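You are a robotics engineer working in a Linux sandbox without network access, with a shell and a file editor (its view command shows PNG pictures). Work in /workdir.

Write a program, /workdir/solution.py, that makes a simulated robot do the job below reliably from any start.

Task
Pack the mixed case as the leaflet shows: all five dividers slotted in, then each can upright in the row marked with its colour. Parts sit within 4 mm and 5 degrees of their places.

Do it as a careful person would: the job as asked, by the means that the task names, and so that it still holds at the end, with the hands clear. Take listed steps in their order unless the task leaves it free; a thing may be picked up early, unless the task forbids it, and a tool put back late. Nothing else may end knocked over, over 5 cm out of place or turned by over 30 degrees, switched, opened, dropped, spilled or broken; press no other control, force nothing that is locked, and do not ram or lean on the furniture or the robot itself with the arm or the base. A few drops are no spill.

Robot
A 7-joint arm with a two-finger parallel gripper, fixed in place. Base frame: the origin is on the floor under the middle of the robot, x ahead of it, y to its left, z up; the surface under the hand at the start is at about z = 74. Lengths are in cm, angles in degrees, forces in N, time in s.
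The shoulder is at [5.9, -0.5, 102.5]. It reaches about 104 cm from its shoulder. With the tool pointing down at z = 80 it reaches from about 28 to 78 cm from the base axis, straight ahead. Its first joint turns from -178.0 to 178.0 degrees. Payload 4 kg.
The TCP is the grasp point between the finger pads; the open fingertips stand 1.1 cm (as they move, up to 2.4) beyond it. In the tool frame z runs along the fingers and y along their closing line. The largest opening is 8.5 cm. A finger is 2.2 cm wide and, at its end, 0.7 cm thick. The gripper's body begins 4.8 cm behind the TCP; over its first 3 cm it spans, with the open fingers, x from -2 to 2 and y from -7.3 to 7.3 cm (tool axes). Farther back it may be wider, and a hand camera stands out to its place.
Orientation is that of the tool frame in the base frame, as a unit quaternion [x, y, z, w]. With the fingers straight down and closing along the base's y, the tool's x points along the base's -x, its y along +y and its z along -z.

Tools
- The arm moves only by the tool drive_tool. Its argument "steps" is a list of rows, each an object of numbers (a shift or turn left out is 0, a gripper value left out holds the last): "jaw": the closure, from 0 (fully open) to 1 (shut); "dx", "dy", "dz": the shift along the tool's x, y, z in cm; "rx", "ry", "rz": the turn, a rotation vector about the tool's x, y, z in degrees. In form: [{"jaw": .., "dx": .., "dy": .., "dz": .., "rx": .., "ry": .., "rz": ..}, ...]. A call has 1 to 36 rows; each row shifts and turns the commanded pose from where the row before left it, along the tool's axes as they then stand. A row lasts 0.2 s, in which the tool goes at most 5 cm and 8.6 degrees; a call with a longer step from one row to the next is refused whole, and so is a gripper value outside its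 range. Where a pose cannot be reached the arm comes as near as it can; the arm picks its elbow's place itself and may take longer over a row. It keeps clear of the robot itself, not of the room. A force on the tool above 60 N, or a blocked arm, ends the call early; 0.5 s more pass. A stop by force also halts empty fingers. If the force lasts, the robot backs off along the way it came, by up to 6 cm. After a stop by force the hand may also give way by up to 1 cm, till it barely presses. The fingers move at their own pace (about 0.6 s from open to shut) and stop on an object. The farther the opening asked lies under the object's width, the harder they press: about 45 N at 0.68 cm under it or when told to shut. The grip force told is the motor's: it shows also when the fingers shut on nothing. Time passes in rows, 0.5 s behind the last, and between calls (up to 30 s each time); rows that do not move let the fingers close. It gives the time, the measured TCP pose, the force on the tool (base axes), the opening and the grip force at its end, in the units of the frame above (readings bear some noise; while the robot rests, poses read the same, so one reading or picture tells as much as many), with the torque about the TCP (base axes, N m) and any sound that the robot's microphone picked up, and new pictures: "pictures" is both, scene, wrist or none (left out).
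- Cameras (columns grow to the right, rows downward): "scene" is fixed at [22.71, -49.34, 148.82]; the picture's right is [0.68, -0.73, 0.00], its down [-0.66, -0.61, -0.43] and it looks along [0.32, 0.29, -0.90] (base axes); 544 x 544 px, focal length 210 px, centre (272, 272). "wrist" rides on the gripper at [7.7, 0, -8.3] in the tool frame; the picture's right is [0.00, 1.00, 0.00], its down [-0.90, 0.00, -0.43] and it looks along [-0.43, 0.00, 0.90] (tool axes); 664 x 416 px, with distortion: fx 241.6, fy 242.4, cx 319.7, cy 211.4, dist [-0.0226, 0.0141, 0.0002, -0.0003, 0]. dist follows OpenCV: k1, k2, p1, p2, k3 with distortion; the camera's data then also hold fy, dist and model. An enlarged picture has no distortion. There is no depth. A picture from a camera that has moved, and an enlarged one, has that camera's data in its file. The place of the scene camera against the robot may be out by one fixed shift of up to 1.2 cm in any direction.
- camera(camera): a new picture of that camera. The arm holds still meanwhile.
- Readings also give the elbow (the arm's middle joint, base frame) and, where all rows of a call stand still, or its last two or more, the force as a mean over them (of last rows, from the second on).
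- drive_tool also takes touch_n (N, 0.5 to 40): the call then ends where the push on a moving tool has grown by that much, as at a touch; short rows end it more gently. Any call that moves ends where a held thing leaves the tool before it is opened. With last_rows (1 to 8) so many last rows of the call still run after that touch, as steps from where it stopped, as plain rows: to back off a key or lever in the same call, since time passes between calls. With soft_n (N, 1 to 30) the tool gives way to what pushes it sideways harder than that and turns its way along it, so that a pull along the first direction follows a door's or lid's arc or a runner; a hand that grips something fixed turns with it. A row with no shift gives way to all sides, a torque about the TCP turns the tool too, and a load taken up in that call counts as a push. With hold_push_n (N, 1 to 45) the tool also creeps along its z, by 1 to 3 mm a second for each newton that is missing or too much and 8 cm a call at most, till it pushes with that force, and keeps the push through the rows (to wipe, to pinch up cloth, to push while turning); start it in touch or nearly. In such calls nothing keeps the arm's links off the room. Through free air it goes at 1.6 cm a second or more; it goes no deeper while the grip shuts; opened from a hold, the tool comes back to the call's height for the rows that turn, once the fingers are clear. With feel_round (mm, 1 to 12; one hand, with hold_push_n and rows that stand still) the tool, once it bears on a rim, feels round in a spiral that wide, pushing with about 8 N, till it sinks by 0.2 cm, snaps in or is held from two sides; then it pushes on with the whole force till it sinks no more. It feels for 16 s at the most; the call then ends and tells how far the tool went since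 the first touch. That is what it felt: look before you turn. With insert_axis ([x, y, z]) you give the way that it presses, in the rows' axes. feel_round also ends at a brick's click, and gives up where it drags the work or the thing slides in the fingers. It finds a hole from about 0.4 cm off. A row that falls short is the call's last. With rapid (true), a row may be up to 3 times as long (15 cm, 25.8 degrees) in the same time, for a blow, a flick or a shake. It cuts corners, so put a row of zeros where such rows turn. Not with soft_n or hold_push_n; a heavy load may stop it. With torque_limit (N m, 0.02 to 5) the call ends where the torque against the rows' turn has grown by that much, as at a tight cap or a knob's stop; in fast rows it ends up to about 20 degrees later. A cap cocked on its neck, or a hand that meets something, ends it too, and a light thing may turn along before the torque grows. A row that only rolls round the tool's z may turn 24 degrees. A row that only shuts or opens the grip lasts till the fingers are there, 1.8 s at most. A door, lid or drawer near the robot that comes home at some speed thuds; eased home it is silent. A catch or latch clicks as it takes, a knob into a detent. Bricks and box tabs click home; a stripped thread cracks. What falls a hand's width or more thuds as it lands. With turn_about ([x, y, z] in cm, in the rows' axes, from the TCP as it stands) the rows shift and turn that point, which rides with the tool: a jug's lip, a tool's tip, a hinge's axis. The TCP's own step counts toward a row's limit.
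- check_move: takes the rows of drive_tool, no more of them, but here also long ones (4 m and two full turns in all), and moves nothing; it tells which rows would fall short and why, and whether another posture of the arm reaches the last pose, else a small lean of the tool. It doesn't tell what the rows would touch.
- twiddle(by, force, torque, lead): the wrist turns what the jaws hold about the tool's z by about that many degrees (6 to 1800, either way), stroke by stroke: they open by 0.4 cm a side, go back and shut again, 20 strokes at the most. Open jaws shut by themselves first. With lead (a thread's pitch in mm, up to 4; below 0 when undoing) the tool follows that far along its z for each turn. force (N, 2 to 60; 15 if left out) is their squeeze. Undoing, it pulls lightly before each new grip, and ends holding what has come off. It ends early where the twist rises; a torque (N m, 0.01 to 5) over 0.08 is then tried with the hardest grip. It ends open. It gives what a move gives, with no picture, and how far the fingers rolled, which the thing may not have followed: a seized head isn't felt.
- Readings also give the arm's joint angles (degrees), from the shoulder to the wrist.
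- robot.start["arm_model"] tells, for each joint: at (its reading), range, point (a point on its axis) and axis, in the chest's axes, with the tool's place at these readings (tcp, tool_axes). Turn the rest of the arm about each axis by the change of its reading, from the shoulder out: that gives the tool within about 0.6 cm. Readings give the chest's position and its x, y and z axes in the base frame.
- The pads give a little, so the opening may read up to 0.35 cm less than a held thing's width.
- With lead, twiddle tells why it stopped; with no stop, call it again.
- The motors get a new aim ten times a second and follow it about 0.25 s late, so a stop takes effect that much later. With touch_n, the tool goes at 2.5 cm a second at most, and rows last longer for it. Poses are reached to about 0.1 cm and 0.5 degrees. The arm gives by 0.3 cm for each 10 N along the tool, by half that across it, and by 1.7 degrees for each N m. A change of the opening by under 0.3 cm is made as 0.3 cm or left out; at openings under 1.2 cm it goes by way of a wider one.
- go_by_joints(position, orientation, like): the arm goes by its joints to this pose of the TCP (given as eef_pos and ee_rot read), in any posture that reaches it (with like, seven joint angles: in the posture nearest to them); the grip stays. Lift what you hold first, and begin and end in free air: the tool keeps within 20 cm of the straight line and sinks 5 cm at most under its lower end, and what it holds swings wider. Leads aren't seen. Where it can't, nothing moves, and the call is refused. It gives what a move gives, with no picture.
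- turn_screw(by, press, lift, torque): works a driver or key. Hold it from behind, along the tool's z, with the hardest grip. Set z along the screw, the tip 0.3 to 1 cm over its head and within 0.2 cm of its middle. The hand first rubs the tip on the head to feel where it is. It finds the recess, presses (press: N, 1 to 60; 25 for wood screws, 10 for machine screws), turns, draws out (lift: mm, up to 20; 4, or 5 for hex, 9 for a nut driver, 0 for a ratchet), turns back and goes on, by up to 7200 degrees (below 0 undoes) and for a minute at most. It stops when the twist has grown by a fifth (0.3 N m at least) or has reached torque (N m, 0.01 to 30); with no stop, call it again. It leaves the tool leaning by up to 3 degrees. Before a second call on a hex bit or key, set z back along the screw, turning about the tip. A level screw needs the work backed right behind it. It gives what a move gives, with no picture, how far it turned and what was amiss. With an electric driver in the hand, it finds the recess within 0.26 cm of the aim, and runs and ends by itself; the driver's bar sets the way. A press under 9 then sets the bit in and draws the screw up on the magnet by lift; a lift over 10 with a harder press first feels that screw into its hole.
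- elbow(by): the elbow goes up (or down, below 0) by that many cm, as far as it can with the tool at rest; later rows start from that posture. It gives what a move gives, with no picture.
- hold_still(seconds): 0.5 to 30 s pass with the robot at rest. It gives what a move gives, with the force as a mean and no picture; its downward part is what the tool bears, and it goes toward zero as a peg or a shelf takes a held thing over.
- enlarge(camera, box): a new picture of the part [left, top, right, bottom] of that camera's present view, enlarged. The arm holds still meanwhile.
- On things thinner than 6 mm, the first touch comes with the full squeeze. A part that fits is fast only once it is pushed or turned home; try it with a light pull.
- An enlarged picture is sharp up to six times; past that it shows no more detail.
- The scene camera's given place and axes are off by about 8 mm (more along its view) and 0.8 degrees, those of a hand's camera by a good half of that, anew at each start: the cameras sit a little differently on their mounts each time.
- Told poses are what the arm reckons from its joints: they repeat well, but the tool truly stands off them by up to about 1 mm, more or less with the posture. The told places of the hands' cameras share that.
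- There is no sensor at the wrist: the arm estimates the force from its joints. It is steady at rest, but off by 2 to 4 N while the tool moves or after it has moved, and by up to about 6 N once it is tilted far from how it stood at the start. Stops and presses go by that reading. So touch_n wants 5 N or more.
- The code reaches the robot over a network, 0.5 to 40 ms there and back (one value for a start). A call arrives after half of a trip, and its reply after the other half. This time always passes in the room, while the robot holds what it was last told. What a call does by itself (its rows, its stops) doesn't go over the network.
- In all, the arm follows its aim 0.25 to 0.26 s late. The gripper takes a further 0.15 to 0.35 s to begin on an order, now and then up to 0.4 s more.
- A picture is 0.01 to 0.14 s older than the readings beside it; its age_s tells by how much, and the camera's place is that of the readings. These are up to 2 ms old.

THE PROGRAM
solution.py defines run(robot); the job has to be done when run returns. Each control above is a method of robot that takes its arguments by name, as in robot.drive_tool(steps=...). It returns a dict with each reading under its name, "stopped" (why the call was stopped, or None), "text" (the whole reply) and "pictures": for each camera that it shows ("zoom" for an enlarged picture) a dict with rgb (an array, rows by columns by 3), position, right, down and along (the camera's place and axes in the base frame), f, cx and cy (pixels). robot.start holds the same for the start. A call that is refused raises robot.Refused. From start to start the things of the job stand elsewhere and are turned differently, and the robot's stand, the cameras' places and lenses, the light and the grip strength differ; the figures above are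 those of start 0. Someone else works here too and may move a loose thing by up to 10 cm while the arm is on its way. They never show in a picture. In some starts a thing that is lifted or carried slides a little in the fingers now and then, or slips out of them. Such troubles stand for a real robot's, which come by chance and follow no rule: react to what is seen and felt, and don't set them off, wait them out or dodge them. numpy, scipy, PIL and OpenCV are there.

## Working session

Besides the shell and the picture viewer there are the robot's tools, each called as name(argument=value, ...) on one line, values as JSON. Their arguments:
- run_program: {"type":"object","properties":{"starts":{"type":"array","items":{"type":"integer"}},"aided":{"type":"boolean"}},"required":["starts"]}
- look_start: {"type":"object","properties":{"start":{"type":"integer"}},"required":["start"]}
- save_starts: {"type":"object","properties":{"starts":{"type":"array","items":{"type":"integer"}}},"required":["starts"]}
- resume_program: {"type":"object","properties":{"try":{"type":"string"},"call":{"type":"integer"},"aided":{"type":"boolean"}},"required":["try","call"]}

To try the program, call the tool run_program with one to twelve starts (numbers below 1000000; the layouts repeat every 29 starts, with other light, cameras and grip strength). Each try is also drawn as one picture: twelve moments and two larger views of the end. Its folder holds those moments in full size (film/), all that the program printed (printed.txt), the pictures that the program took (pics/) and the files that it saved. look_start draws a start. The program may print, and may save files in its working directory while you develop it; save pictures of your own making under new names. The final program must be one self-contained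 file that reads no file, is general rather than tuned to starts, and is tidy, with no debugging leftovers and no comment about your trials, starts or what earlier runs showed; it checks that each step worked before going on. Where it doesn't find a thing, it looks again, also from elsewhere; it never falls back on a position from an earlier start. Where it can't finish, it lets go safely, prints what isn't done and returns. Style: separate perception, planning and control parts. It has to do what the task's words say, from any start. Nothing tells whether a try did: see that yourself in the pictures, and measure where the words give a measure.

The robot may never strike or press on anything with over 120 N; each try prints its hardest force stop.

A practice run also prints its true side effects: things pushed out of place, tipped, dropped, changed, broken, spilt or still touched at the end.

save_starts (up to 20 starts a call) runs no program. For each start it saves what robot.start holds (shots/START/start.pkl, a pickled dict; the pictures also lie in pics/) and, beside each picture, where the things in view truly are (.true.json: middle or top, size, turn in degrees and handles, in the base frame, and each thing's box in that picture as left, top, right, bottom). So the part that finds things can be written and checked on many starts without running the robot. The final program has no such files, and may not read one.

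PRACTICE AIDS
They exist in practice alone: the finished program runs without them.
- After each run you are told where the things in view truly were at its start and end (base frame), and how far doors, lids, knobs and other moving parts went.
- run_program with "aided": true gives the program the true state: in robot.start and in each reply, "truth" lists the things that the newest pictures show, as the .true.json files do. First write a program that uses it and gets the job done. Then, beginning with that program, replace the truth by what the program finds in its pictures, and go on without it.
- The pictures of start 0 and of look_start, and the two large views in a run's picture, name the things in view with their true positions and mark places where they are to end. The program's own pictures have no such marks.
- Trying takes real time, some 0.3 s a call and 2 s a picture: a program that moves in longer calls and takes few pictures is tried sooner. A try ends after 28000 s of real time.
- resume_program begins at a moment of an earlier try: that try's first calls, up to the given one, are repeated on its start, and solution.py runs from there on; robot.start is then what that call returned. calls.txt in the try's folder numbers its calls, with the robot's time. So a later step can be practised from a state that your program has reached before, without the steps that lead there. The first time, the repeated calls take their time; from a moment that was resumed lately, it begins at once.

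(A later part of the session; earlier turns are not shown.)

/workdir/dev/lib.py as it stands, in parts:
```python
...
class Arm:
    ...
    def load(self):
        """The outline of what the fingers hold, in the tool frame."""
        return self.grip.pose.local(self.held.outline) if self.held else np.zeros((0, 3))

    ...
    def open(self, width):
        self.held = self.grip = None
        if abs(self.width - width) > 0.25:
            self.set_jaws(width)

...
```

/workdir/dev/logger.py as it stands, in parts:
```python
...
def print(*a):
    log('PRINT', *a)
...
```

```bash
cd /workdir/dev && python3 - <<'EOF'
import json
D=json.load(open('/workdir/runs/027_start134/data.json'))
last=None
for d in D:
    if 'truth' in d and d.get('truth') and d['n']<260:
        L=[(t['centre'],t['yaw'],t['tilt'],t['foot_top_z']) for t in d['truth'] if t['name']=='long divider']
        if L and L!=last: print(d['n'],d['call'],L); last=L
for d in D:
    if 126<=d['n']<=134 and 'force' in d: print(d['n'],d['force'],d['ft_torque'],d['joint angles'],(d['stopped'] or '')[:60])
EOF
sed -n 336,365p ../src/20_planning.py; sed -n 450,476p ../src/20_planning.py; sed -n 500,721p ../src/20_planning.py
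```

```text
0 start [([51.9, 20.9, 78.3], 0.0, 0, [74.8, 81.8]), ([51.9, 17.5, 78.3], 0.0, 0, [74.8, 81.8])]
44 camera [([51.9, 21.0, 78.3], 0.0, 0, [74.8, 81.8]), ([52.5, 5.2, 81.9], 0.0, 90, [81.8, 82.1])]
114 camera [([51.9, 21.0, 78.3], -1.0, 0, [74.8, 81.8]), ([51.9, 18.4, 88.9], 90.0, 90, [74.8, 103.0])]
141 camera [([64.7, 21.2, 78.3], 1.0, 0, [74.8, 81.8]), ([49.2, 17.7, 78.0], -179.0, 2, [74.0, 82.0])]
184 camera [([53.0, -1.9, 88.8], 90.0, 0, [85.3, 92.4]), ([49.2, 17.7, 78.0], -179.0, 2, [74.0, 82.0])]
194 camera [([53.1, -1.9, 77.9], 90.0, 0, [74.4, 81.4]), ([49.2, 17.7, 78.0], -179.0, 2, [74.0, 82.0])]
126 [-0.3, 0.0, -1.8] [0.1, -0.08, 0.07] [49.5, 18.5, 24.8, 77.8, 5.4, 74.5, -26.8] 
127 [-1.6, 0.3, -0.9] [0.0, -0.2, 0.15] [49.7, 20.4, 26.5, 80.5, 4.2, 70.7, -26.3] 
128 [-0.8, 1.4, -1.6] [-0.08, -0.07, 0.13] [46.8, 23.4, 25.5, 86.9, 2.5, 60.7, -24.5] 
129 [-0.3, 0.8, -0.4] [0.38, -0.01, 0.07] [46.6, 23.2, 25.4, 87.0, 2.1, 60.5, -24.3] 
130 [0.6, 2.9, 3.8] [-0.47, -0.52, 0.32] [44.1, 30.3, 32.1, 97.2, -20.0, 81.1, -4.7] 
131 [-18.0, -0.1, 45.9] [-0.07, 0.57, 0.22] [50.9, 28.4, 30.0, 121.0, -24.5, 33.8, -3.5] 
132 [0.0, 0.7, 4.0] [-0.26, -0.06, 0.03] [51.1, 29.0, 29.9, 121.5, -24.8, 31.4, -3.8] stopped in row 2: the force on the tool passed its limit at 
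133 [0.1, 0.8, -1.0] [-0.01, 0.16, -0.04] [61.3, 10.7, 38.4, 106.7, -6.1, 60.9, -20.6] 
134 [0.2, 0.8, -0.9] [0.01, 0.16, -0.04] [61.3, 10.7, 38.4, 106.7, -6.1, 60.9, -20.6] 
    return (heights[:, None] - 2.5 * np.maximum(steps[..., None], 0.2) * apart).max(-1)


def corner_first(divider):
    """A divider's pose in a slot, tipped in its own plane so that one end of its lowest edge leads."""
    normal = divider.pose.R[:, 1]
    along, points = np.cross(normal, UP), divider.pose.place(divider.outline)
    half = min(((points - divider.middle) @ along).max(), RACK_LENGTH / 2)
    corner = np.r_[divider.middle[:2], SLOT_FLOOR] + half * along
    return turned_about(divider.pose, corner, math.degrees(math.atan(0.6 / half)) * normal)


def tipping(divider, rack, grip, swivel):
    """Pairs of poses, of a divider and of the tool, that tip it down in its slot from standing on end.

    The divider is given as it is to stand afterwards. Midway its corner bears on the slot's floor
    and it swivels between the pads, so that the tool never has to lean far.
    """
    end, (length, _, height) = np.sign(grip.pose.p[0]), divider.half
    corner, pad = -np.array([end * length, 0, height]), grip.pose.place(PAD_MIDDLE)
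    start = length + end * divider.pose.local(rack.pose.p)[0] - 4
    keys = [(90, start, 0.3, 0), (60, start, 0.3, 0), (55, start, 0, 10), (30, start, 0, swivel),
            (27, start, 0.3, swivel), (0, 0, 0.3, swivel)]
    pairs = []
    for angle, shift, lift, slip in np.vstack([np.linspace(a, b, 6) for a, b in zip(keys, keys[1:])]):
        pose = divider.pose @ turned_about(Pose(), corner, -end * angle * Y).shifted([end * shift, 0, lift])
        pairs.append((pose, pose @ turned_about(grip.pose, pad, -end * slip * Y)))
    return pairs


    return grips


def corner_grips(divider):
    """Grips on the faces of a divider that stands on end, at the upper end of its top edge."""
    end = np.sign(divider.pose.R[2, 0])
    pad = [end * (divider.half[0] - 2.2), 0, DIVIDER_HEIGHT / 2 - 1.4]
    poses = [tool_down(pad, 90 - 90 * side, -end * side * tilt) @ Pose(-PAD_MIDDLE)
             for side in (-1, 1) for tilt in range(45, 121, 15)]
    return [Grip(pose, DIVIDER_THICKNESS, 3.0, 2.0, 0.0) for pose in poses if fits_hand(divider, pose)]


def edge_grips(divider):
    """Light grips across a fallen divider's two long edges, between its notches."""
    stances = [(1.5, tilt) for tilt in (0, -20, 20, -35, 35, -45, 45, -55, 55)] + [(0.7, 0), (0.15, 0)]
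    offsets = [offset for offset in 1.8 * np.arange(-7, 8) if abs(offset) < divider.half[0] - 1.3
               and np.abs(offset - np.array(NOTCHES[divider.kind][0])).min() > 1.7]
    grips = []
    for face, offset, yaw, (depth, tilt) in itertools.product((-90, 90), offsets, (0, 180), stances):
        pose = Pose(R=turn(face * X)) @ backed_off(tool_down(offset * X, yaw, tilt), fingertip(DIVIDER_HEIGHT) - depth)
        grazing = depth < DIVIDER_THICKNESS
        if fits_hand(divider, pose) and not (grazing and abs(divider.pose.R[2, 1]) < 0.99):
            grips.append(Grip(pose, DIVIDER_HEIGHT, MAX_OPENING, 8.0, 0.15 * abs(offset) + 2.5 - depth,
                              squeeze=DIVIDER_HEIGHT - 0.4, grazing=grazing))
    return grips




@dataclasses.dataclass
class Move:
    """A thing, a grip for it, the target to bring it to and its exact pose there."""
    thing: object
    grip: Grip
    target: Target
    pose: Pose
    way: str = "carry"  # or, for a divider, "tip" or "push"
    swivel: float = 0.0  # how far a tipped divider turns between the pads


def crowding(obstacles, pose, widths, least):
    """A cost for having the hand at a pose and bringing it there; infinite without the least room."""
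    if not all(map(reachable, (pose, pose.shifted(3 * UP), within_reach(backed_off(pose, STAND_OFF))))):
        return np.inf
    room = 3.0
    for distance, width in [(0, width) for width in widths] + [(d, widths[0]) for d in (2.5, 5, 9)]:
        room = min(room, obstacles.room(backed_off(pose, distance).place(hand_points(width))))
        if room < least:
            return np.inf
    stretch = norm(wrist_of(pose) + 10 * UP - SHOULDER) - WRIST_RANGE[1]
    fold = WRIST_RANGE[0] + 1.5 - norm(wrist_of(pose) - SHOULDER)
    return (2 * max(0.0, 1.2 - room) + 6 * max(0.0, 0.35 - room) + 0.4 * max(0.0, stretch, 2 * fold)
            + 0.06 * max(0.0, lean_of(pose) - 46))


def choose_target(obstacles, tool, grip, targets):
    """The least cost at which a grip can put its thing into one of the targets, that target and the pose."""
    options, yaw = [], swing_and_yaw(tool)[1]
    for target in targets:
        for pose in target.poses(grip):
            goal = pose @ grip.pose
            if lean_of(goal) < MAX_LEAN:
                aside = 0 if target.focus is None else gap(goal.place(CAMERA_IN_TOOL), target.focus)
                options.append((target.cost + 0.04 * aside + 0.003 * abs(swing_and_yaw(goal)[1] - yaw), target, pose))
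    best = np.inf, None, None
    for cost, target, pose in sorted(options, key=lambda option: option[0]):
        if cost < best[0]:
            cost += crowding(obstacles, pose @ grip.pose, (grip.release, grip.width), 0.15)
            best = (cost, target, pose) if cost < best[0] else best
    return best


class Planner:
    """Plans the moves of one thing among all the others."""

    def __init__(self, world, thing):
        self.world, self.thing = world, thing
        self.solids = world.solids(without=thing)
        self.obstacles, self.relief = Obstacles(self.solids), Relief(self.solids, CARRY_MARGIN)
        self.beside_racks = Obstacles([solid for solid in self.solids if not isinstance(solid, Rack)])
        self.others = [other for other in world.loose if other is not thing]

    def picks(self, thing, grips=grips_for):
        """The grips that the hand has room for, with their costs, best first; those tried before cost more."""
        least, picks = 0.45 if thing.standing else 0.2, []
        for grip in grips(thing):
            tool = grip.on(thing)
            cost = crowding(self.obstacles, backed_off(tool, 0.8 * grip.grazing), (grip.opening, grip.width), least)
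            if cost < np.inf:
                tries = sum(norm(tool.p - other.p) < 1.5 and angle_between(tool, other) < 22
                            for other in self.world.attempts)
                picks.append((grip.cost + cost + 0.7 * tries ** 2, grip))
        return sorted(picks, key=lambda pick: pick[0])

    def is_free(self, target):
        """Whether no loose thing lies in a target or above it."""
        points = np.vstack([target.pose.place(self.thing.outline) + rise * UP for rise in (0, 1.5, 3, 6, 9)])
        least = 0.1 if isinstance(self.thing, Can) else 0.8
        return all(other.distance(points).min() > least for other in self.others)

    def move(self, thing, picks, targets):
        """The best way to bring the thing from a pose into one of the targets, or None."""
        targets, best = list(filter(self.is_free, targets)), (np.inf, None)
        for cost, grip in picks if targets else []:
            if cost + min(target.cost for target in targets) >= best[0] - 0.3:
                break
            extra, target, pose = choose_target(self.obstacles, grip.on(thing), grip, targets)
            if cost + extra < best[0] and plan_carry(self.world, self.relief, grip.taken(thing), grip, pose):
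                best = cost + extra, Move(thing, grip, target, pose)
        return best[1]

    def first_of(self, thing, picks, targets, goes_on):
        """The best move to a target from which the thing can go on, or None."""
        for _ in range(5):
            move = self.move(thing, picks, targets)
            if move is None or goes_on(thing.at(move.pose)):
                return move
            targets = [target for target in targets if target is not move.target]
        return None

    def packing(self, place, thing=None):
        """The move into a place, or None."""
        thing, pose = thing or self.thing, place.thing(self.world.case).pose
        if isinstance(thing, Can):
            targets = [Target(pose, cost, range(first, 360, 90), self.world.case.p)
                       for first, cost in ((45, 0.0), (35, 1.5), (55, 1.5), (0, 2.0))]
        else:
            targets = [Target(pose @ level(0, 0, 0, yaw)) for yaw in (0, 180)]
        return self.move(thing, self.picks(thing), targets)

    def regripping(self, place):
        """A move of a standing can to a spot from which it can go into a place, or None."""
        return self.first_of(self.thing, self.picks(self.thing), self.standing_spots(),
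                             lambda can: self.packing(place, can))

    def righting(self, thing=None, stages=None):
        """The first move on the way to having a fallen thing stand again, or None."""
        thing = thing or self.thing
        if stages is None and isinstance(thing, Can):
            stages = [self.standing_spots(), self.lying_spots()]
        elif stages is None:
            stages = [self.slots(on_end=False), self.slots(on_end=True), self.rests_on_case()]
        if isinstance(thing, Divider) and thing.on_end and (move := self.tipping_down(thing)):
            return move
        picks = self.picks(thing)
        for rank, targets in enumerate(stages):
            move = self.first_of(thing, picks, targets, lambda after: rank == 0 or self.righting(after, stages[:rank]))
            if move:
                return move
        return None

    def tipping_down(self, divider):
        """The move that tips a divider down if it stands on end in a rack, or None."""
        foot = divider.pose.place(-divider.pose.R[2, 0] * divider.half[0] * X)
        targets = [target for target in self.slots(on_end=False)
                   if target.rack.holds(foot) and abs(target.pose.local(foot)[1]) < RACK_SPACING / 2
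                   and target.pose.R[:, 1] @ divider.pose.R[:, 1] > 0.9 and self.is_free(target)]
        best = np.inf, None
        picks = self.picks(divider, corner_grips)
        for (cost, grip), target, swivel in itertools.product(picks, targets, (60, 80, 100)):
            cost += target.cost + 0.02 * swivel
            for pose, tool in tipping(divider.at(target.pose), target.rack, grip, swivel)[::-3]:
                if cost >= best[0] or not fits_hand(divider, pose.inverse() @ tool) or self.in_the_way(pose):
                    break
                cost += (crowding(self.obstacles, tool, (grip.release,), 0.3) + 0.05 * lean_of(tool)) / 6
            else:
                best = (cost, Move(divider, grip, target, target.pose, "tip", swivel)) if cost < best[0] else best
        return best[1]

    def pushing(self):
        """A push that brings a fallen divider out of a tight spot on the table to where it can be righted, or None."""
        thing, points = self.thing, self.thing.pose.place(self.thing.outline) + 0.3 * UP
        if over_case(self.world.case, thing.middle):
            return None
        blocks = Obstacles(self.solids + [Box(self.world.case.at_height(TABLE), [*CASE_HALF, CASE_HEIGHT])])
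        least = min(blocks.room(points), 0.3) - 0.3
        for distance, axis, side in itertools.product((4, 7, 10, 14), (0, 2), (-1, 1)):
            direction = side * thing.pose.R[:, axis]
            shift = distance * heading(angle_of(direction))
            pose = thing.pose.shifted(shift)
            if (abs(direction[2]) < 0.3 and self.world.table_margin(pose.p) > 2
                    and all(blocks.room(points + share * shift) >= least for share in np.linspace(0, 1, 12))):
                grip = self.pusher(thing.middle - thing.half[axis] * direction, shift)
                if grip and self.righting(thing.at(pose)):
                    return Move(thing, grip, Target(pose), pose, "push")
        return None

    def pusher(self, edge, shift):
        """The best way to stand the fingers behind a point on the thing's edge for a push, or None."""
        tip = edge - PUSH_RUN_UP * shift / norm(shift)
        tip[2] = max(tip[2] - 1.0, TABLE + 0.9)
        itself, best = Obstacles([self.thing]), (np.inf, None)
        leans = [lean * heading(angle_of(shift) + side) for lean in (15, 30, -15, -30) for side in (0, 90)]
        for lean, change in itertools.product([0 * UP] + leans, range(0, 360, 90)):
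            tool = turned_about(tool_down(tip, angle_of(shift) + change), tip, lean)
            tool = backed_off(tool, fingertip(PUSH_OPENING))
            cost = 0.03 * norm(lean) + crowding(itself, tool, (PUSH_OPENING,), 0.2)
            for share in np.linspace(0, 1 + 2 / norm(shift), 4):
                if cost < best[0]:
                    cost += crowding(self.obstacles, tool.shifted(share * shift), (PUSH_OPENING,), 0.2)
            if cost < best[0]:
                best = cost, Grip(self.thing.pose.inverse() @ tool, PUSH_OPENING, PUSH_OPENING, PUSH_OPENING, cost)
        return best[1]

    def recovery(self):
        """The next move for a fallen or misplaced thing, or None."""
        return self.righting() or (self.pushing() if isinstance(self.thing, Divider) else None)

    def free_spots(self, radius):
        """A few spread out spots with a free radius round them and their costs; near and roomy ones first."""
        grid = self.world.table_area(1.5).points(TABLE).reshape(-1, 3)
        grid = grid[self.world.table_margin(grid) > CAN_RADIUS, :2]
        tight, roomy = (Relief(self.solids, margin).lowest(grid, np.zeros((1, 3))) <= TABLE
                        for margin in (radius, radius + 3))
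        costs = 0.04 * gap(grid, self.thing.middle) + 0.01 * gap(grid, self.world.case.p) + 1.0 * ~roomy
        spots = []
        for k in np.argsort(costs):
            if tight[k] and len(spots) < 10 and all(gap(grid[k], spot) > 7 for spot, _ in spots):
                spots.append((grid[k], costs[k]))
        return spots

    def standing_spots(self):
        return [Target(level(*spot, LID), cost, range(0, 360, 30)) for spot, cost in self.free_spots(CAN_RADIUS + 1.5)]

    def lying_spots(self):
        lying = Pose(CAN_HEIGHT / 2 * X, turn(90 * Y))
        return [Target(level(*spot, TABLE + CAN_RADIUS, yaw) @ lying, cost, range(0, 360, 180))
                for spot, cost in self.free_spots(CAN_HEIGHT / 2 + 1.5)[:4] for yaw in range(0, 360, 45)]

    def slots(self, on_end):
        """The poses of a divider in the racks' slots, upright or standing on either end."""
        if on_end:
            stances = [Pose(self.thing.half[0] * UP, turn(angle * Y)) for angle in (-90, 90)]
        else:
            stances = [Pose(DIVIDER_HEIGHT / 2 * UP)]
        targets = [Target(slot @ level(shift, 0, 0, yaw) @ stance, 0.2 * abs(shift), rack=rack)
                   for rack in self.world.racks for slot in rack.slots
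                   for shift, yaw, stance in itertools.product((0, -2.5, 2.5), (0, 180), stances)]
        return [target for target in targets if not self.in_the_way(target.pose)]

    def in_the_way(self, pose):
        """Whether anything but a rack would crowd the thing in a pose."""
        return self.beside_racks.room(pose.place(self.thing.outline) + UP) < 1.0

    def rests_on_case(self):
        """The poses of a divider lying flat across the case: on its rim, or a short one on the long ones."""
        short = self.thing.kind == "short"
        if short and not all(place.done for place in self.world.places[:2]):
            return []
```

```bash
cd /workdir/dev && sed -n 20,97p ../src/20_planning.py; sed -n '/^class Divider/,/^class Box/p' ../src/00_geometry.py | head -120; grep -n "RACK_\|SLOT_FLOOR\|PAD_MIDDLE" ../src/00_geometry.py ../src/20_planning.py | grep " = " | head; python3 - <<'EOF'
import json
D=json.load(open('/workdir/runs/027_start134/data.json'))
print([ (d['n'],d['call'],list(d.keys())) for d in D if d['n'] in (130,)])
print([ (d['n'],d['call'],d.get('racks')) for d in D if 'racks' in d and d['n']<250].__repr__()[:100])
for d in D:
    if 'racks' in d and d['n']<260: print(d['n'],d['call'],[([round(x,1) for x in p['p']],n) for p,n in d['racks']])
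EOF
```

```text
class World:
    """What is known about the things on the table."""

    def __init__(self):
        self.case = self.leaflet = None
        self.racks, self.loose = [], []
        self.places = [Place(Divider(kind, level(x, y, SEATED_TOP - DIVIDER_HEIGHT / 2, yaw)))
                       for kind, x, y, yaw in DIVIDER_PLACES]
        self.footprints = np.zeros((0, 2))
        self.attempts = []  # the tool poses at which a grip has been tried

    def add_cells(self, labels):
        """Add the cans' places row by row, each row from the end that is harder to reach."""
        for colour in COLOURS:
            cells = [level(ROWS[labels.index(colour)], column, LID + CASE_FLOOR) for column in COLUMNS]
            strains = [abs(gap(self.case.place(cell.p), SHOULDER) - EASY_REACH) for cell in cells]
            self.places += [Place(Can(colour, cell)) for cell in (cells if strains[0] > strains[-1] else cells[::-1])]

    def packed(self, kind=object):
        """The parts that are in their places, in the case's frame."""
        return [place.part for place in self.places if place.done and isinstance(place.part, kind)]

    def unpacked(self, known=()):
        """One part for each of the job that is neither packed nor among the known things."""
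        parts = [place.part for place in self.places[:len(DIVIDER_PLACES)]]
        parts += [Can(colour, Pose()) for colour in COLOURS for _ in COLUMNS]
        for thing in self.packed() + list(known):
            parts = [part for part in parts if part.name != thing.name] + [
                part for part in parts if part.name == thing.name][1:]
        return parts

    def strays(self):
        """The loose things that do not stand on the table or in a rack."""
        return [thing for thing in self.loose if not thing.standing or over_case(self.case, thing.middle)]

    def note_racks(self):
        """Line the racks up with their dividers; those that have none get one, in place of one that was moved."""
        poses = [thing.pose for thing in self.loose if isinstance(thing, Divider) and thing.standing]
        for pose in poses:
            group = [other.p for other in poses if gap(other.p, pose.p) < 2.4 * RACK_SPACING]
            rack = next((rack for rack in self.racks if rack.holds(pose.p) and rack.count >= len(group)), None)
            if rack:
                rack.follow(pose)
            else:
                rack = Rack(Pose(np.mean(group, 0), pose.R).at_height(TABLE), len(group))
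                self.racks = [rack] + [other for other in self.racks if gap(other.pose.p, rack.pose.p) > 14]

    def case_solids(self):
        (x, y), z, wall = CASE_HALF, CASE_HEIGHT / 2, CASE_WALL / 2
        floor, boxes = Box(self.case.at_height(TABLE), (x, y, CASE_FLOOR), ("shade",)), []
        for side in (-1, 1):
            boxes += [((side * (x - wall), 0, TABLE + z), (wall, y, z)),
                      ((0, side * (y - wall), TABLE + z), (x, wall, z)),
                      ((side * (x + 0.5), 0, RIM - 0.8), (0.5, 5, 0.6))]
        return [floor] + [Box(self.case @ Pose(middle), half) for middle, half in boxes]

    def solids(self, without=None):
        fixed = self.case_solids() + self.racks + [self.leaflet] * bool(self.leaflet)
        return (fixed + [place.thing(self.case) for place in self.places if place.done]
                + [thing for thing in self.loose if thing is not without])

    def note_table(self):
        """Remember where things stand: the table reaches at least that far."""
        standing = [thing for thing in self.loose if isinstance(thing, Can) and thing.standing]
        points = [solid.pose.place(solid.outline)[:, :2] for solid in standing + self.case_solids()[:1]]
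        points = np.vstack([self.footprints] + points)
        self.footprints = points[spatial.ConvexHull(points).vertices]

    def table_margin(self, points):
        """How far level points surely lie inside the table's edge."""
        sides = spatial.ConvexHull(self.footprints).equations
        return -(points[..., :2] @ sides[:, :2].T + sides[:, 2]).max(-1)

    def table_area(self, step):
        return Area(self.footprints.min(0) - 25, self.footprints.max(0) + 25, step)


# ---- The arm's reach and the hand's room -------------------------------------
class Divider(Box):
    """A divider; its frame lies in its middle, with x along it and z towards its top edge."""

    def __init__(self, kind, pose):
        super().__init__(pose, [DIVIDER_LENGTH[kind] / 2, DIVIDER_THICKNESS / 2, DIVIDER_HEIGHT / 2], ("card",))
        self.kind, self.name, self.middle = kind, f"{kind} divider", pose.p
        self.outline = lattice(np.linspace(-1, 1, 15), [0], [-1, 0, 1]) * self.half
        self.core, self.girth = self.outline[::2], DIVIDER_THICKNESS / 2

    def at(self, pose):
        return Divider(self.kind, pose)

    def flipped(self):
        return self.at(self.pose @ Pose(R=turn(180 * X)))

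    @property
    def top_edge(self):
        return self.pose @ Pose(DIVIDER_HEIGHT / 2 * UP)

    @property
    def on_end(self):
        return abs(self.pose.R[2, 0]) > 0.97

    @property
    def standing(self):
        return self.pose.R[2, 2] > 0.9999 and abs(self.top_edge.p[2] - RACKED_TOP) < 0.3


ROBOT_STAND = Box(Pose([-8, 2, TABLE]), [28, 26, 1.5], ("black",))


def fingertip(width):
    """How far the fingertips stand beyond the TCP at an opening."""
    return math.sqrt(5.75 ** 2 - (width / 2 - 0.55) ** 2) - 3.3


def finger_links(width):
    """The corners of the links of the finger on the +y side, in the tool frame."""
    tip, pad = fingertip(width), width / 2
    stations = [(1.1, pad, pad + 0.7, tip), (1.1, pad, pad + 1.35, tip - 0.7),
                (1.1, pad, pad + 1.35, tip - 3.7), (1.5, pad, pad + 3.2, tip - 4.3),
                (1.5, 2.0, 6.25 + 0.09 * width, -6.3 - 0.3 * width)]
    sections = [lattice([-x, x], [inner, outer], [z]) for x, inner, outer, z in stations]
    return list(zip(sections, sections[1:]))
../src/00_geometry.py:41:RACK_SPACING, RACK_LENGTH, RACK_HEIGHT, SLOT_FLOOR = 3.4, 14.0, 2.6, TABLE + 0.8
../src/00_geometry.py:42:RACKED_TOP = SLOT_FLOOR + DIVIDER_HEIGHT
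../src/00_geometry.py:174:        offsets = RACK_SPACING * (np.arange(self.count) - (self.count - 1) / 2)
../src/20_planning.py:59:            group = [other.p for other in poses if gap(other.p, pose.p) < 2.4 * RACK_SPACING]
../src/20_planning.py:224:PAD_MIDDLE = 0.75 * UP
../src/20_planning.py:260:        support = TABLE + RACK_HEIGHT * isinstance(thing, Divider)
../src/20_planning.py:343:    half = min(((points - divider.middle) @ along).max(), RACK_LENGTH / 2)
../src/20_planning.py:344:    corner = np.r_[divider.middle[:2], SLOT_FLOOR] + half * along
../src/20_planning.py:355:    corner, pad = -np.array([end * length, 0, height]), grip.pose.place(PAD_MIDDLE)
../src/20_planning.py:457:    poses = [tool_down(pad, 90 - 90 * side, -end * side * tilt) @ Pose(-PAD_MIDDLE)
[(130, 'drive_tool', ['n', 'call', 'by', 'stopped', 't', 'eef_pos', 'ee_rot', 'width', 'force', 'ft_torque', 'gripper_force', 'joint angles'])]Traceback (most recent call last):
  File "<stdin>", line 4, in <module>
KeyError: 'call'
```

```bash
cd /workdir/dev && python3 - <<'EOF'
import json
D=json.load(open('/workdir/runs/027_start134/data.json'))
for d in D:
    if 'racks' in d and d['n']<310: print(d['n'],d.get('tag'),[([round(x,1) for x in p['p']],n) for p,n in d['racks']], d.get('score'))
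EOF
sed -n '/^class Rack/,/^class Divider/p' ../src/00_geometry.py; sed -n '/^def trace_line/,/^def is_seated/p' ../src/10_perception.py | grep -v "# dev$"; sed -n '/^class Search/,$p' ../src/10_perception.py | grep -v "# dev$"; ls hook* ; cat build.py | head -40
```

```text
26 None [([51.9, 19.2, 74.0], 2), ([48.0, -25.6, 74.0], 3)] None
74 None [([51.9, 19.3, 74.0], 2), ([48.0, -25.6, 74.0], 3)] 0.8972830176353455
74 None [([51.9, 19.3, 74.0], 2), ([48.0, -25.6, 74.0], 3)] None
74 None [([51.9, 19.3, 74.0], 2), ([48.0, -25.6, 74.0], 3)] None
110 None [([51.9, 19.3, 74.0], 2), ([48.0, -25.6, 74.0], 3)] None
120 None [([51.9, 19.3, 74.0], 2), ([48.0, -25.6, 74.0], 3)] 0.30253395438194275
171 None [([64.6, 21.2, 74.0], 1), ([48.0, -25.6, 74.0], 3)] 0.5672779679298401
171 None [([64.6, 21.2, 74.0], 1), ([48.0, -25.6, 74.0], 3)] None
171 None [([64.6, 21.2, 74.0], 1), ([48.0, -25.6, 74.0], 3)] None
196 None [([64.6, 21.3, 74.0], 1), ([48.0, -25.6, 74.0], 3)] None
204 None [([64.6, 21.3, 74.0], 1), ([48.0, -25.6, 74.0], 3)] 0.6348869800567627
242 None [([49.1, 17.7, 74.0], 1), ([64.6, 21.3, 74.0], 1), ([48.0, -25.7, 74.0], 3)] 0.21007004380226135
251 None [([49.1, 17.7, 74.0], 1), ([64.6, 21.3, 74.0], 1), ([48.0, -25.7, 74.0], 3)] 0.20909331738948822
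260 None [([49.1, 17.7, 74.0], 1), ([64.6, 21.3, 74.0], 1), ([48.0, -25.7, 74.0], 3)] 0.12717458605766296
285 None [([49.1, 17.7, 74.0], 1), ([64.6, 21.3, 74.0], 1), ([48.0, -25.7, 74.0], 3)] 0.20674698054790497
293 None [([49.1, 17.7, 74.0], 1), ([64.6, 21.3, 74.0], 1), ([48.0, -25.7, 74.0], 3)] 0.2025434970855713
301 None [([49.1, 17.7, 74.0], 1), ([64.6, 21.3, 74.0], 1), ([48.0, -25.7, 74.0], 3)] 0.13150714337825775
301 None [([49.1, 17.7, 74.0], 1), ([64.6, 21.3, 74.0], 1), ([48.0, -25.7, 74.0], 3)] None
class Rack(Box):
    """A block with slots for dividers; its frame lies on the table, with x along the slots."""

    def __init__(self, pose, count):
        super().__init__(pose, [RACK_LENGTH / 2, RACK_SPACING * count / 2, RACK_HEIGHT], ("card",))
        self.count = count

    @property
    def slots(self):
        """Frames on the floors of the slots."""
        offsets = RACK_SPACING * (np.arange(self.count) - (self.count - 1) / 2)
        return [(self.pose @ Pose(offset * Y)).at_height(SLOT_FLOOR) for offset in offsets]

    def holds(self, point):
        return self.distance(np.r_[point[:2], TABLE]) < 0

    def follow(self, line):
        """Move sideways, so that the nearest slot lies under a level frame's x axis."""
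        slot = min(self.slots, key=lambda slot: abs(slot.local(line.p)[1]))
        change = level(0, slot.local(line.p)[1], 0, wrap(line.yaw - slot.yaw, 180))
        self.pose = slot @ change @ slot.inverse() @ self.pose


class Can:
    """A can; its frame lies in the middle of the lid, with z pointing out of it."""

    outline = np.vstack([0 * UP, -CAN_HEIGHT * UP, circle(LID_RADIUS, 12)] + [
        circle(CAN_RADIUS, 12, z) for z in np.linspace(-NECK_HEIGHT, -CAN_HEIGHT, 9)])
    core, girth = lattice([0], [0], np.linspace(-CAN_RADIUS, CAN_RADIUS - CAN_HEIGHT, 5)), CAN_RADIUS

    def __init__(self, colour, pose):
        self.colour, self.pose = colour, pose

    def at(self, pose):
        return Can(self.colour, pose)

    def flipped(self):
        return self.at(self.pose @ Pose(-CAN_HEIGHT * UP, turn(180 * X)))

    @property
    def name(self):
        return f"{self.colour} can"

    @property
    def materials(self):
        return ("orange", "red") if self.colour == "orange" else (self.colour,)

    @property
    def middle(self):
        return self.pose.place(-CAN_HEIGHT / 2 * UP)

    @property
    def standing(self):
        return self.pose.R[2, 2] > 0.99999 and self.pose.p[2] < LID + 1

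    def distance(self, points):
        local = self.pose.local(points)
        radius = np.interp(local[..., 2], [-NECK_HEIGHT, 0], [CAN_RADIUS, LID_RADIUS])
        side = norm(local[..., :2]) - radius
        end = np.abs(local[..., 2] + CAN_HEIGHT / 2) - CAN_HEIGHT / 2
        return np.where((side > 0) & (end > 0), np.hypot(side, end), np.maximum(side, end))


class Divider(Box):
def trace_line(views, line, half_length, evidence=edge_evidence):
    """Refine a level frame whose x axis lies near a top edge or a slot; gives it and the share seen."""
    stations, offsets = np.arange(-half_length, half_length + 0.01, 0.25), np.arange(-0.8, 0.81, 0.04)
    for _ in range(2):
        response = mean_seen(line_evidence(views, line, stations, offsets, evidence))
        response = ndimage.gaussian_filter1d(response, 2.5, mode="nearest")
        found, strength = peak_offsets(response, offsets)
        fit = optimize.least_squares(lambda x: strength * (x[0] + x[1] * stations - found), [0, 0],
                                     loss="cauchy", f_scale=0.06)
        line = line @ level(0, fit.x[0], 0, math.degrees(math.atan(fit.x[1])))
    close = (strength > 0.2) & (np.abs(fit.x[0] + fit.x[1] * stations - found) < 0.15)
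    return line, close.sum() / max(20, np.isfinite(response).all(1).sum())


def measure_divider(views, line, least_sharpness):
    """The standing divider whose top edge lies near a frame's x axis and ends sharply enough, or None."""
    line, share = trace_line(views, line, 10)
    step = 0.05
    stations = np.arange(-22, 22, step)
    cover = mean_seen(line_evidence(views, line, stations, np.zeros(1), edge_evidence))[:, 0]
    full = max(np.nanmedian(cover[np.abs(stations) < 8]), 0.2)
    covered = np.cumsum(np.nan_to_num(np.clip(cover / full, 0, 1) - 0.5)) * step
    points = line.place(lattice(stations, [-0.6, 0, 0.6], [0])).reshape(-1, 3, 3)
    left, middle, right = np.clip(warmth(np.moveaxis([view.colours(points) for view in views], 2, 0)), -0.5, 0.6)
    presence = mean_seen(middle - np.minimum(left, right))
    rise = np.nan_to_num(ndimage.gaussian_filter1d(presence, 7, order=1, mode="nearest")) / step
    options = []
    for kind, chamfers in itertools.product(DIVIDER_LENGTH, np.arange(0.2, 1.4, 0.1)):
        span = round((DIVIDER_LENGTH[kind] - chamfers) / step)
        ends = np.sqrt(np.maximum(rise[:-span], 0) * np.maximum(-rise[span:], 0))
        score = ends + 0.3 * (covered[span:] - covered[:-span])
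        best = score.argmax()
        options.append((score[best], ends[best], kind, stations[best] + span * step / 2))
    _, sharpness, kind, centre = max(options)
    if share < 0.7 or sharpness < least_sharpness:
        return None
    line, _ = trace_line(views, line @ Pose(centre * X), DIVIDER_LENGTH[kind] / 2 - 1)
    return Divider(kind, line.shifted(-DIVIDER_HEIGHT / 2 * UP))


def edge_in_place(view, divider):
    """Whether a view shows the far side of a divider's top edge where it should be; None if it cannot tell."""
    far = -np.sign(divider.pose.local(view.pose().p)[1])
    stations, offsets = np.arange(1.5 - divider.half[0], divider.half[0] - 1.5, 0.25), np.arange(-0.8, 0.81, 0.04)
    points = lattice(stations, far * (offsets + DIVIDER_THICKNESS / 2), [DIVIDER_HEIGHT / 2])
    colours = view.colours(divider.pose.place(points)).reshape(len(stations), -1, 3)
    falls = [np.maximum(-ndimage.gaussian_filter1d(values, 2.0, order=1, mode="nearest") / 0.04, 0)
             for values in (warmth(colours), np.log(colours[..., 0] + 10))]
    found, strength = peak_offsets(sum(falls) * ramp(warmth(colours), 0.0, 0.2), offsets)
    seen = np.isfinite(colours).all((1, 2))
    close = (strength > 0.4) & (np.abs(found) < 0.25)
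    halves = [close[half & seen].mean() for half in (stations < 0, stations > 0) if (half & seen).sum() > 12]
    return min(halves) > 0.35 if len(halves) == 2 else None


def is_seated(views, divider):
class Search:
    """Looks for a part in what the views show of its material beyond the solids that are known."""

    def __init__(self, views, part, solids):
        self.views, self.part, self.random = views, part, np.random.default_rng(0)
        self.centre = part.pose.local(part.middle)
        self.images = [self.unexplained(view, solids) for view in views]
        self.solids, self.corner, self.room = solids, None, None

    def map_room(self, point):
        """Tabulate the distance to the known solids round a point, in steps of 1 cm."""
        self.corner = np.r_[point[:2] - 20, TABLE]
        grid = self.corner + lattice(range(41), range(41), range(28))
        distances = [solid.distance(grid) for solid in self.solids if solid.distance(point) < 24]
        self.room = np.min(distances + [grid[:, 2] - TABLE], 0).reshape(41, 41, 28)

    def unexplained(self, view, solids):
        """Two pictures, for inside and outside an outline: positive where the part shows, negative where not.

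        Where a known solid may hide the part or be taken for it, the first is NaN and the second near zero.
        """
        image = np.max([view.layer(material) for material in self.part.materials], 0) - 0.5
        cover, alike = np.zeros((2, *image.shape), np.uint8)
        for solid in solids + [ROBOT_STAND]:
            silhouette = view.silhouette(solid.pose.place(solid.outline))
            if "shade" in solid.materials:
                image = np.minimum(image, 0.5 - silhouette * view.layer("shade"))
            elif set(solid.materials) & set(self.part.materials):
                alike |= silhouette
            else:
                cover |= silhouette
        image[cv2.dilate(alike, np.ones((7, 7), np.uint8)) > 0] = np.nan
        hidden = (cover > 0) & (image < 0)
        return np.where(hidden, np.float32("nan"), image), np.nan_to_num(np.where(hidden, 0.4 * image, image))

    def scores(self, middles, axes, band):
        """How well the views bear out the outline of the part in each of many poses, from -1 to 1."""
        total, origins = 0, middles - axes @ self.centre
        for view, images in zip(self.views, self.images):
            eyes = np.einsum("ni,nij->nj", view.pose().p - origins, axes)
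            points = origins[:, None] + outline_probes(self.part, eyes, band) @ axes.swapaxes(1, 2)
            inner, outer = map(view.lookup, images, points)
            total = total + np.nan_to_num(inner - np.nan_to_num(outer)).mean(-1)
        lowest = (axes[:, 2] @ self.part.outline.T).min(1) + origins[:, 2]
        core = origins[:, None] + self.part.core @ axes.swapaxes(1, 2) - self.corner
        room = ndimage.map_coordinates(self.room, np.moveaxis(core, -1, 0), order=1, mode="nearest").min(1)
        overlap = np.maximum(TABLE - lowest, 0) + np.maximum(self.part.girth - 0.5 - room, 0)
        return total / len(self.views) - 0.2 * overlap

    def scatter(self, middles, size, count):
        """Random poses round each given one, which move its outline by about the given size."""
        levers = np.array([4.0, 11.0, 11.0] if isinstance(self.part, Divider) else [6.0, 6.0, np.inf])
        steps = size * self.random.normal(size=(2, len(middles), count, 3))
        return middles[:, None] + steps[0], steps[1] / levers

    def climb(self, middles, axes, spread):
        """Improve each of the poses step by step; gives the best one's score and the part in that pose."""
        rows = np.arange(len(middles))[:, None]
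        for size in np.geomspace(spread, 0.05, 32):
            places, turns = self.scatter(middles, size, 64)
            turned = np.repeat(axes, 64, 0) @ Rotation.from_rotvec(turns.reshape(-1, 3)).as_matrix()
            scores = self.scores(places.reshape(-1, 3), turned, np.clip(size, 0.25, 1.5))
            best = np.argsort(-scores.reshape(len(middles), -1))[:, :6]
            middles = places[rows, best].mean(1)
            axes = axes @ Rotation.from_rotvec(turns[rows, best].mean(1)).as_matrix()
        scores = self.scores(middles, axes, 0.5)
        k = scores.argmax()
        return scores[k], self.part.at(Pose(middles[k] - axes[k] @ self.centre, axes[k]))

    def near(self, point, start=None):
        """The best pose that touches a point, most likely a level one; a pose to start from may be given too."""
        self.map_room(point)
        count, random = 12000, self.random
        angles = random.uniform(-180, 180, (count, 3))
        angles[:, 1] = np.clip(8 * random.standard_cauchy(count), -90, 90)
        lengthwise = Rotation.from_euler("ZYX", angles, degrees=True).as_matrix()
        axes = lengthwise if isinstance(self.part, Divider) else lengthwise @ turn(90 * Y)
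        half = 0.4 * np.ptp(self.part.outline, axis=0).max()
        middles = point + lengthwise[..., 0] * random.uniform(-half, half, (count, 1))
        middles += random.normal(0, 1.8, (count, 3))
        best = np.argsort(-self.scores(middles, axes, 1.5))[:10]
        middles, axes = middles[best], axes[best]
        if start:
            middles[-2:], axes[-2:] = start.place(self.centre), start.R
        return self.climb(middles, axes, 1.5)

    def anywhere(self, area):
        """The likeliest poses within an area with their scores, best first."""
        points = np.stack([area.points(z) for z in np.arange(TABLE + 0.5, TABLE + 23, 1.5)], 2)
        images = [cv2.dilate(cv2.GaussianBlur(image, (0, 0), 1), np.ones((11, 11))) for _, image in self.images]
        votes = [view.lookup(cv2.GaussianBlur(image, (0, 0), 3), points) for view, image in zip(self.views, images)]
        votes = np.nansum(votes, 0) / (np.isfinite(votes).sum(0) + 2)
        found = [self.near(points[tuple(index)]) for index in peaks(ndimage.gaussian_filter(votes, 1), 9, 0.02)[:6]]
        found.sort(key=lambda entry: -entry[0])
        return [entry for k, entry in enumerate(found)
                if all(norm(entry[1].middle - better.middle) > 4 for _, better in found[:k])]


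def notch_evidence(views, divider):
    """How much the divider shows notches where it should have them."""
    places, side = NOTCHES[divider.kind]
    points = lattice(places, [0], side * np.linspace(0.6, 3.3, 8))
    points = divider.pose.place(points[:, None] + np.outer(np.linspace(-0.9, 0.9, 19), X))
    contrasts = []
    for view in views:
        strips = np.log(view.colours(points) + 10)
        changes = norm(strips[:, 5:14] - (strips[:, :1] + strips[:, -1:]) / 2)
        contrasts.append(mean_seen(np.minimum(changes, 0.5)).max())
    return np.nan_to_num(mean_seen(np.array(contrasts)))


def rim_evidence(views, can):
    """How much a can shows a thin bright rim at the end where its lid should be; middling if no view faces it."""
    shifts = np.arange(-0.6, 0.61, 0.1)
    centres, spokes = can.pose.place(lattice(shifts, shifts, [-0.5, 0, 0.5])), circle(1, 48) @ can.pose.R.T
    sights = [(view, can.pose.local(view.pose().p)) for view in views]
    return max((rim_steps(view, centres, spokes).min(0).mean(1).max()
                for view, sight in sights if sight[2] > 0.3 * norm(sight)), default=0.1)


def right_way_up(views, thing):
    """The thing or its flipped twin, whichever the notches or the lid bear out."""
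    evidence = notch_evidence if isinstance(thing, Divider) else rim_evidence
    return max(thing, thing.flipped(), key=lambda twin: evidence(views, twin))


def as_racked(views, divider):
    """A divider that was found about upright, measured as standing in a rack; None if it does not."""
    if abs(divider.pose.R[2, 2]) < 0.99:
        return None
    found = measure_divider(views, level(*divider.middle[:2], RACKED_TOP, divider.pose.yaw), 0.2)
    return found if found and found.kind == divider.kind and gap(found.middle, divider.middle) < 0.5 else None


def least_match(thing):
    """The score that a thing found by search needs; it is highest for a flat divider, which a bare rack resembles."""
    return 0.21 if isinstance(thing, Can) or thing.on_end else 0.3 + 0.12 * abs(thing.pose.R[2, 1])


def settled(thing, case, racks):
    """The thing standing or lying exactly as its support has it, if it was measured to be close to that."""
    (x, y, z), (lengthwise, flat, upright) = thing.pose.p, thing.pose.R[2]
    if isinstance(thing, Can):
        height = LID + CASE_FLOOR * over_case(case, thing.middle)
        return thing.at(level(x, y, height)) if upright > 0.992 and abs(z - height) < 0.7 else thing
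    if thing.on_end:
        pose = thing.pose @ Pose(R=turn(-math.degrees(upright * lengthwise) * Y))
        return thing.at(pose.at_height(SLOT_FLOOR + abs(lengthwise) * thing.half[0]))
    if abs(flat) > 0.9988:
        tilt = np.cross(thing.pose.R[:, 1], UP * np.sign(flat))
        return thing.at(turned_about(thing.pose, thing.middle, np.degrees(tilt)))
    height = RACKED_TOP - DIVIDER_HEIGHT / 2
    off_centre = any(rack.holds(thing.middle) and abs(rack.pose.local(thing.middle)[0]) > 2 for rack in racks)
    if upright > 0.993 and abs(lengthwise) < 0.04 and abs(z - height) < 0.5:
        if not off_centre and not over_case(case, thing.middle):
            return thing.at(level(*thing.top_edge.p[:2], height, thing.pose.yaw))
    return thing
hook_black.py
hook_drop.py
hook_move.py
"""Concatenate the parts. 'dev' keeps the log lines and adds the practice logger; 'final' strips them."""
import glob,sys
text=''.join(open(f).read() for f in sorted(glob.glob('/workdir/src/[0-9]*.py')))
open('/workdir/dev/lib.py','w').write(text+'\nVERBOSE=[0]\ndef log(*a):\n    if VERBOSE[0]: print(*a)\ndef note(*a,**k): pass\ndump_world=note\n')
if len(sys.argv)>1:
    if sys.argv[1]=='dev':
        text+='\n\n'+open('/workdir/dev/logger.py').read()
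        for extra in sys.argv[2:]: text+='\n\n'+open(extra).read()
    else: text=''.join(l for l in text.splitlines(True) if not l.rstrip().endswith('# dev'))
    open('/workdir/solution.py','w').write(text)
```

```bash
cd /workdir/dev && cat logger.py; grep -l "pick tip" ../runs/0[12]*/log.txt | while read f; do echo "== $f"; grep -A14 "pick tip" $f | grep "pick tip\|SEAT\|PRINT\|SOUND\| at " | sed 's/array//g; s/\(\.[0-9][0-9]\)[0-9]*/\1/g; s/  */ /g' | grep "pick tip\|SEAT\|PRINT\|SOUND" | cut -c1-190; done
```

```text
# ---- practice logging (not part of the final program) ----
import json as _json, time as _time, traceback as _tb, sys as _sys
np.set_printoptions(suppress=True, linewidth=250, precision=2)
_DATA = []; _N = [0]; _PICS = [0]; _LAST = {}
_print = print
def log(*a):
    with open('log.txt', 'a') as f: _print(f'{_N[0]:3d}', *a, file=f)
def print(*a):
    log('PRINT', *a)
def _plain(v):
    if isinstance(v, Pose): return dict(p=v.p.tolist(), R=v.R.tolist())
    if isinstance(v, np.ndarray): return v.tolist()
    if isinstance(v, np.generic): return v.item()
    return str(v)
def note(tag, **k): _DATA.append(dict(note=tag, n=_N[0], **k))
HOOKS = []; CAP = [1800, 2400]; _T0 = _time.time()
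class _Spy:
    def __init__(s, robot): s.r = robot; s.start = robot.start; s.Refused = robot.Refused; s.keep('start', robot.start)
    def keep(s, call, r):
        for k in ('t', 'eef_pos', 'ee_rot', 'width', 'force', 'ft_torque', 'gripper_force', 'joint angles'):
            if k in r: _LAST[k] = r[k]
        f = _sys._getframe(2); names = []
        while f and len(names) < 7: names.append(f.f_code.co_name); f = f.f_back
        d = dict(n=_N[0], call=call, by=names, stopped=r.get('stopped'), **_LAST)
        if 'wrist' in (r.get('pictures') or {}): d['pic'] = _PICS[0]; _PICS[0] += 1; d['truth'] = r.get('truth')
        if 'sound' in r.get('text', '') or 'thud' in r.get('text', ''): log('SOUND', [l for l in r['text'].splitlines() if 'sound' in l or 'thud' in l])
        _DATA.append(d)
    def __getattr__(s, name):
        def call(**k):
            if _N[0] > CAP[0] or _time.time() - _T0 > CAP[1]: raise SystemError('practice cap reached')
            for h in HOOKS: k = h(s, name, k) or k
            r = getattr(s.r, name)(**k); _N[0] += 1; s.keep(name, r); return r
        return call
_run = run
def run(robot):
    t0 = _time.process_time()
    try: _run(_Spy(robot))
    except SystemError as e: log('STOP', e)
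    except Exception: log(_tb.format_exc()); _print(_tb.format_exc()[-300:])
    finally:
        log('END', _LAST.get('t'), 'cpu', round(_time.process_time() - t0), 'pics', _PICS[0])
        _json.dump(_DATA, open('data.json', 'w'), default=_plain)
def dump_world(tag, w, camera, **k):
    note(tag, case=w.case, leaflet=w.leaflet and w.leaflet.pose, racks=[(r.pose, r.count) for r in w.racks],
         loose=[(t.name, t.pose) for t in w.loose], places=[(p.part.name, p.part.pose, p.done) for p in w.places],
         footprints=w.footprints, mount=camera.mount, gains=camera.gains, **k)
== ../runs/027_start134/log.txt
124 pick tip long divider [51.96 17.73 88.85] grip [-12.67 0. 1.91] 0.3 3.0 False 0.0 tool (([ -6.87, -14.99, 0. ]), 0.49) -> [51.91 17.6 78.3 ] [0. 0. 1.] (([ 0.44, -105. , 0. ]), 0.24)
132 PRINT Looking again: the arm did not arrive (stopped in row 2: the force on the tool passed its limit at 60 N (the readings are from after the stop); the commanded pose is now the measur
133 SEAT -1.18
134 SOUND ['heard: thud']
```

```bash
cd /workdir/runs && grep -c "grip \[ *-\?\(12\.\|8\.\|9\.\)" */log.txt | grep -v ":0"; for f in 0[12]*/log.txt; do n=$(grep -c "PRINT.*divider slipped" $f); [ $n -gt 0 ] && echo "$f slips $n :: $(grep 'examine.*divider' $f | awk '{print $(NF-1)}' | tr '\n' ' ') :: $(grep -c PROBE $f) :: $(grep PRINT $f | tail -1 | cut -c1-40)"; done; ls -d 02[0-7]_* | wc -l
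```

```text
019_start8/log.txt:1
022_start59/log.txt:1
022_start62/log.txt:1
022_start64/log.txt:2
022_start65/log.txt:1
022_start66/log.txt:2
027_start134/log.txt:1
012_start5/log.txt slips 2 ::  :: 0 :: 200 PRINT Looking again: the case is no 
015_start4/log.txt slips 3 ::  :: 0 :: 332 PRINT Looking again: the short divid
015_start5/log.txt slips 1 ::  :: 0 :: 370 PRINT Looking again: the black can s
019_start10/log.txt slips 4 :: 51 4 43 43 89 89 90 89 90 91 92 91 90  :: 0 :: 436 PRINT Looking again: the short divid
019_start6/log.txt slips 1 ::  :: 0 :: 133 PRINT Looking again: the short divid
019_start8/log.txt slips 1 :: 98 99 91 88 87 88 87 87 87 87 87 87 87 87 87 88 87 88 87 87 87 87 87 87 87 87 87 87 87 87 88 87  :: 0 :: 836 PRINT Looking again: the arm did not
019_start9/log.txt slips 1 :: 93 93  :: 0 :: 115 PRINT Not packed: long divider, long
020_start34/log.txt slips 1 ::  :: 0 :: 485 PRINT The case is packed.
021_start30/log.txt slips 4 :: 100 104 90 90 90 87  :: 3 :: 423 PRINT Not packed: short divider, sho
021_start37/log.txt slips 1 ::  :: 0 :: 148 PRINT Not packed: short divider, sho
021_start38/log.txt slips 1 :: 90 90  :: 0 :: 132 PRINT Not packed: short divider, sho
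021_start40/log.txt slips 2 :: 97 104 90 102  :: 0 :: 202 PRINT Not packed: short divider, sho
022_start58/log.txt slips 1 :: 44  :: 0 :: 158 PRINT Not packed: short divider, sho
022_start59/log.txt slips 1 :: 30 90  :: 1 ::  69 PRINT Looking again: the long divide
022_start60/log.txt slips 3 :: 14 0  :: 27 :: 320 PRINT Looking again: no part that is
022_start61/log.txt slips 2 :: 27 90 90  :: 1 :: 237 PRINT Not packed: short divider, sho
022_start62/log.txt slips 2 :: 116 90 90 90  :: 1 :: 225 PRINT Not packed: short divider, sho
022_start63/log.txt slips 1 :: 90 90  :: 0 :: 132 PRINT Not packed: short divider, sho
022_start64/log.txt slips 1 :: 90 90 91 90 84 94 101 99 112 23 83 110 74 156 106 111 50 105 49 105 79 52 173  :: 3 :: 700 PRINT Not packed: short divider, sho
022_start65/log.txt slips 3 :: 97 90 40 90 90  :: 3 :: 360 PRINT Not packed: orange can, orange
022_start66/log.txt slips 3 :: 30 42 0  :: 24 :: 201 PRINT Looking again: the long divide
022_start67/log.txt slips 3 :: 20 43 1  :: 4 :: 217 PRINT Looking again: the short divid
025_start88/log.txt slips 2 ::  :: 1 :: 391 PRINT Looking again: the orange can 
027_start130/log.txt slips 1 ::  :: 0 :: 603 PRINT The case is packed.
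027_start134/log.txt slips 1 :: 90 90 2 0 6 70 130 107 16 56 14 115 113 155 70  :: 19 :: 384 PRINT Not packed: short divider, sho
83
```

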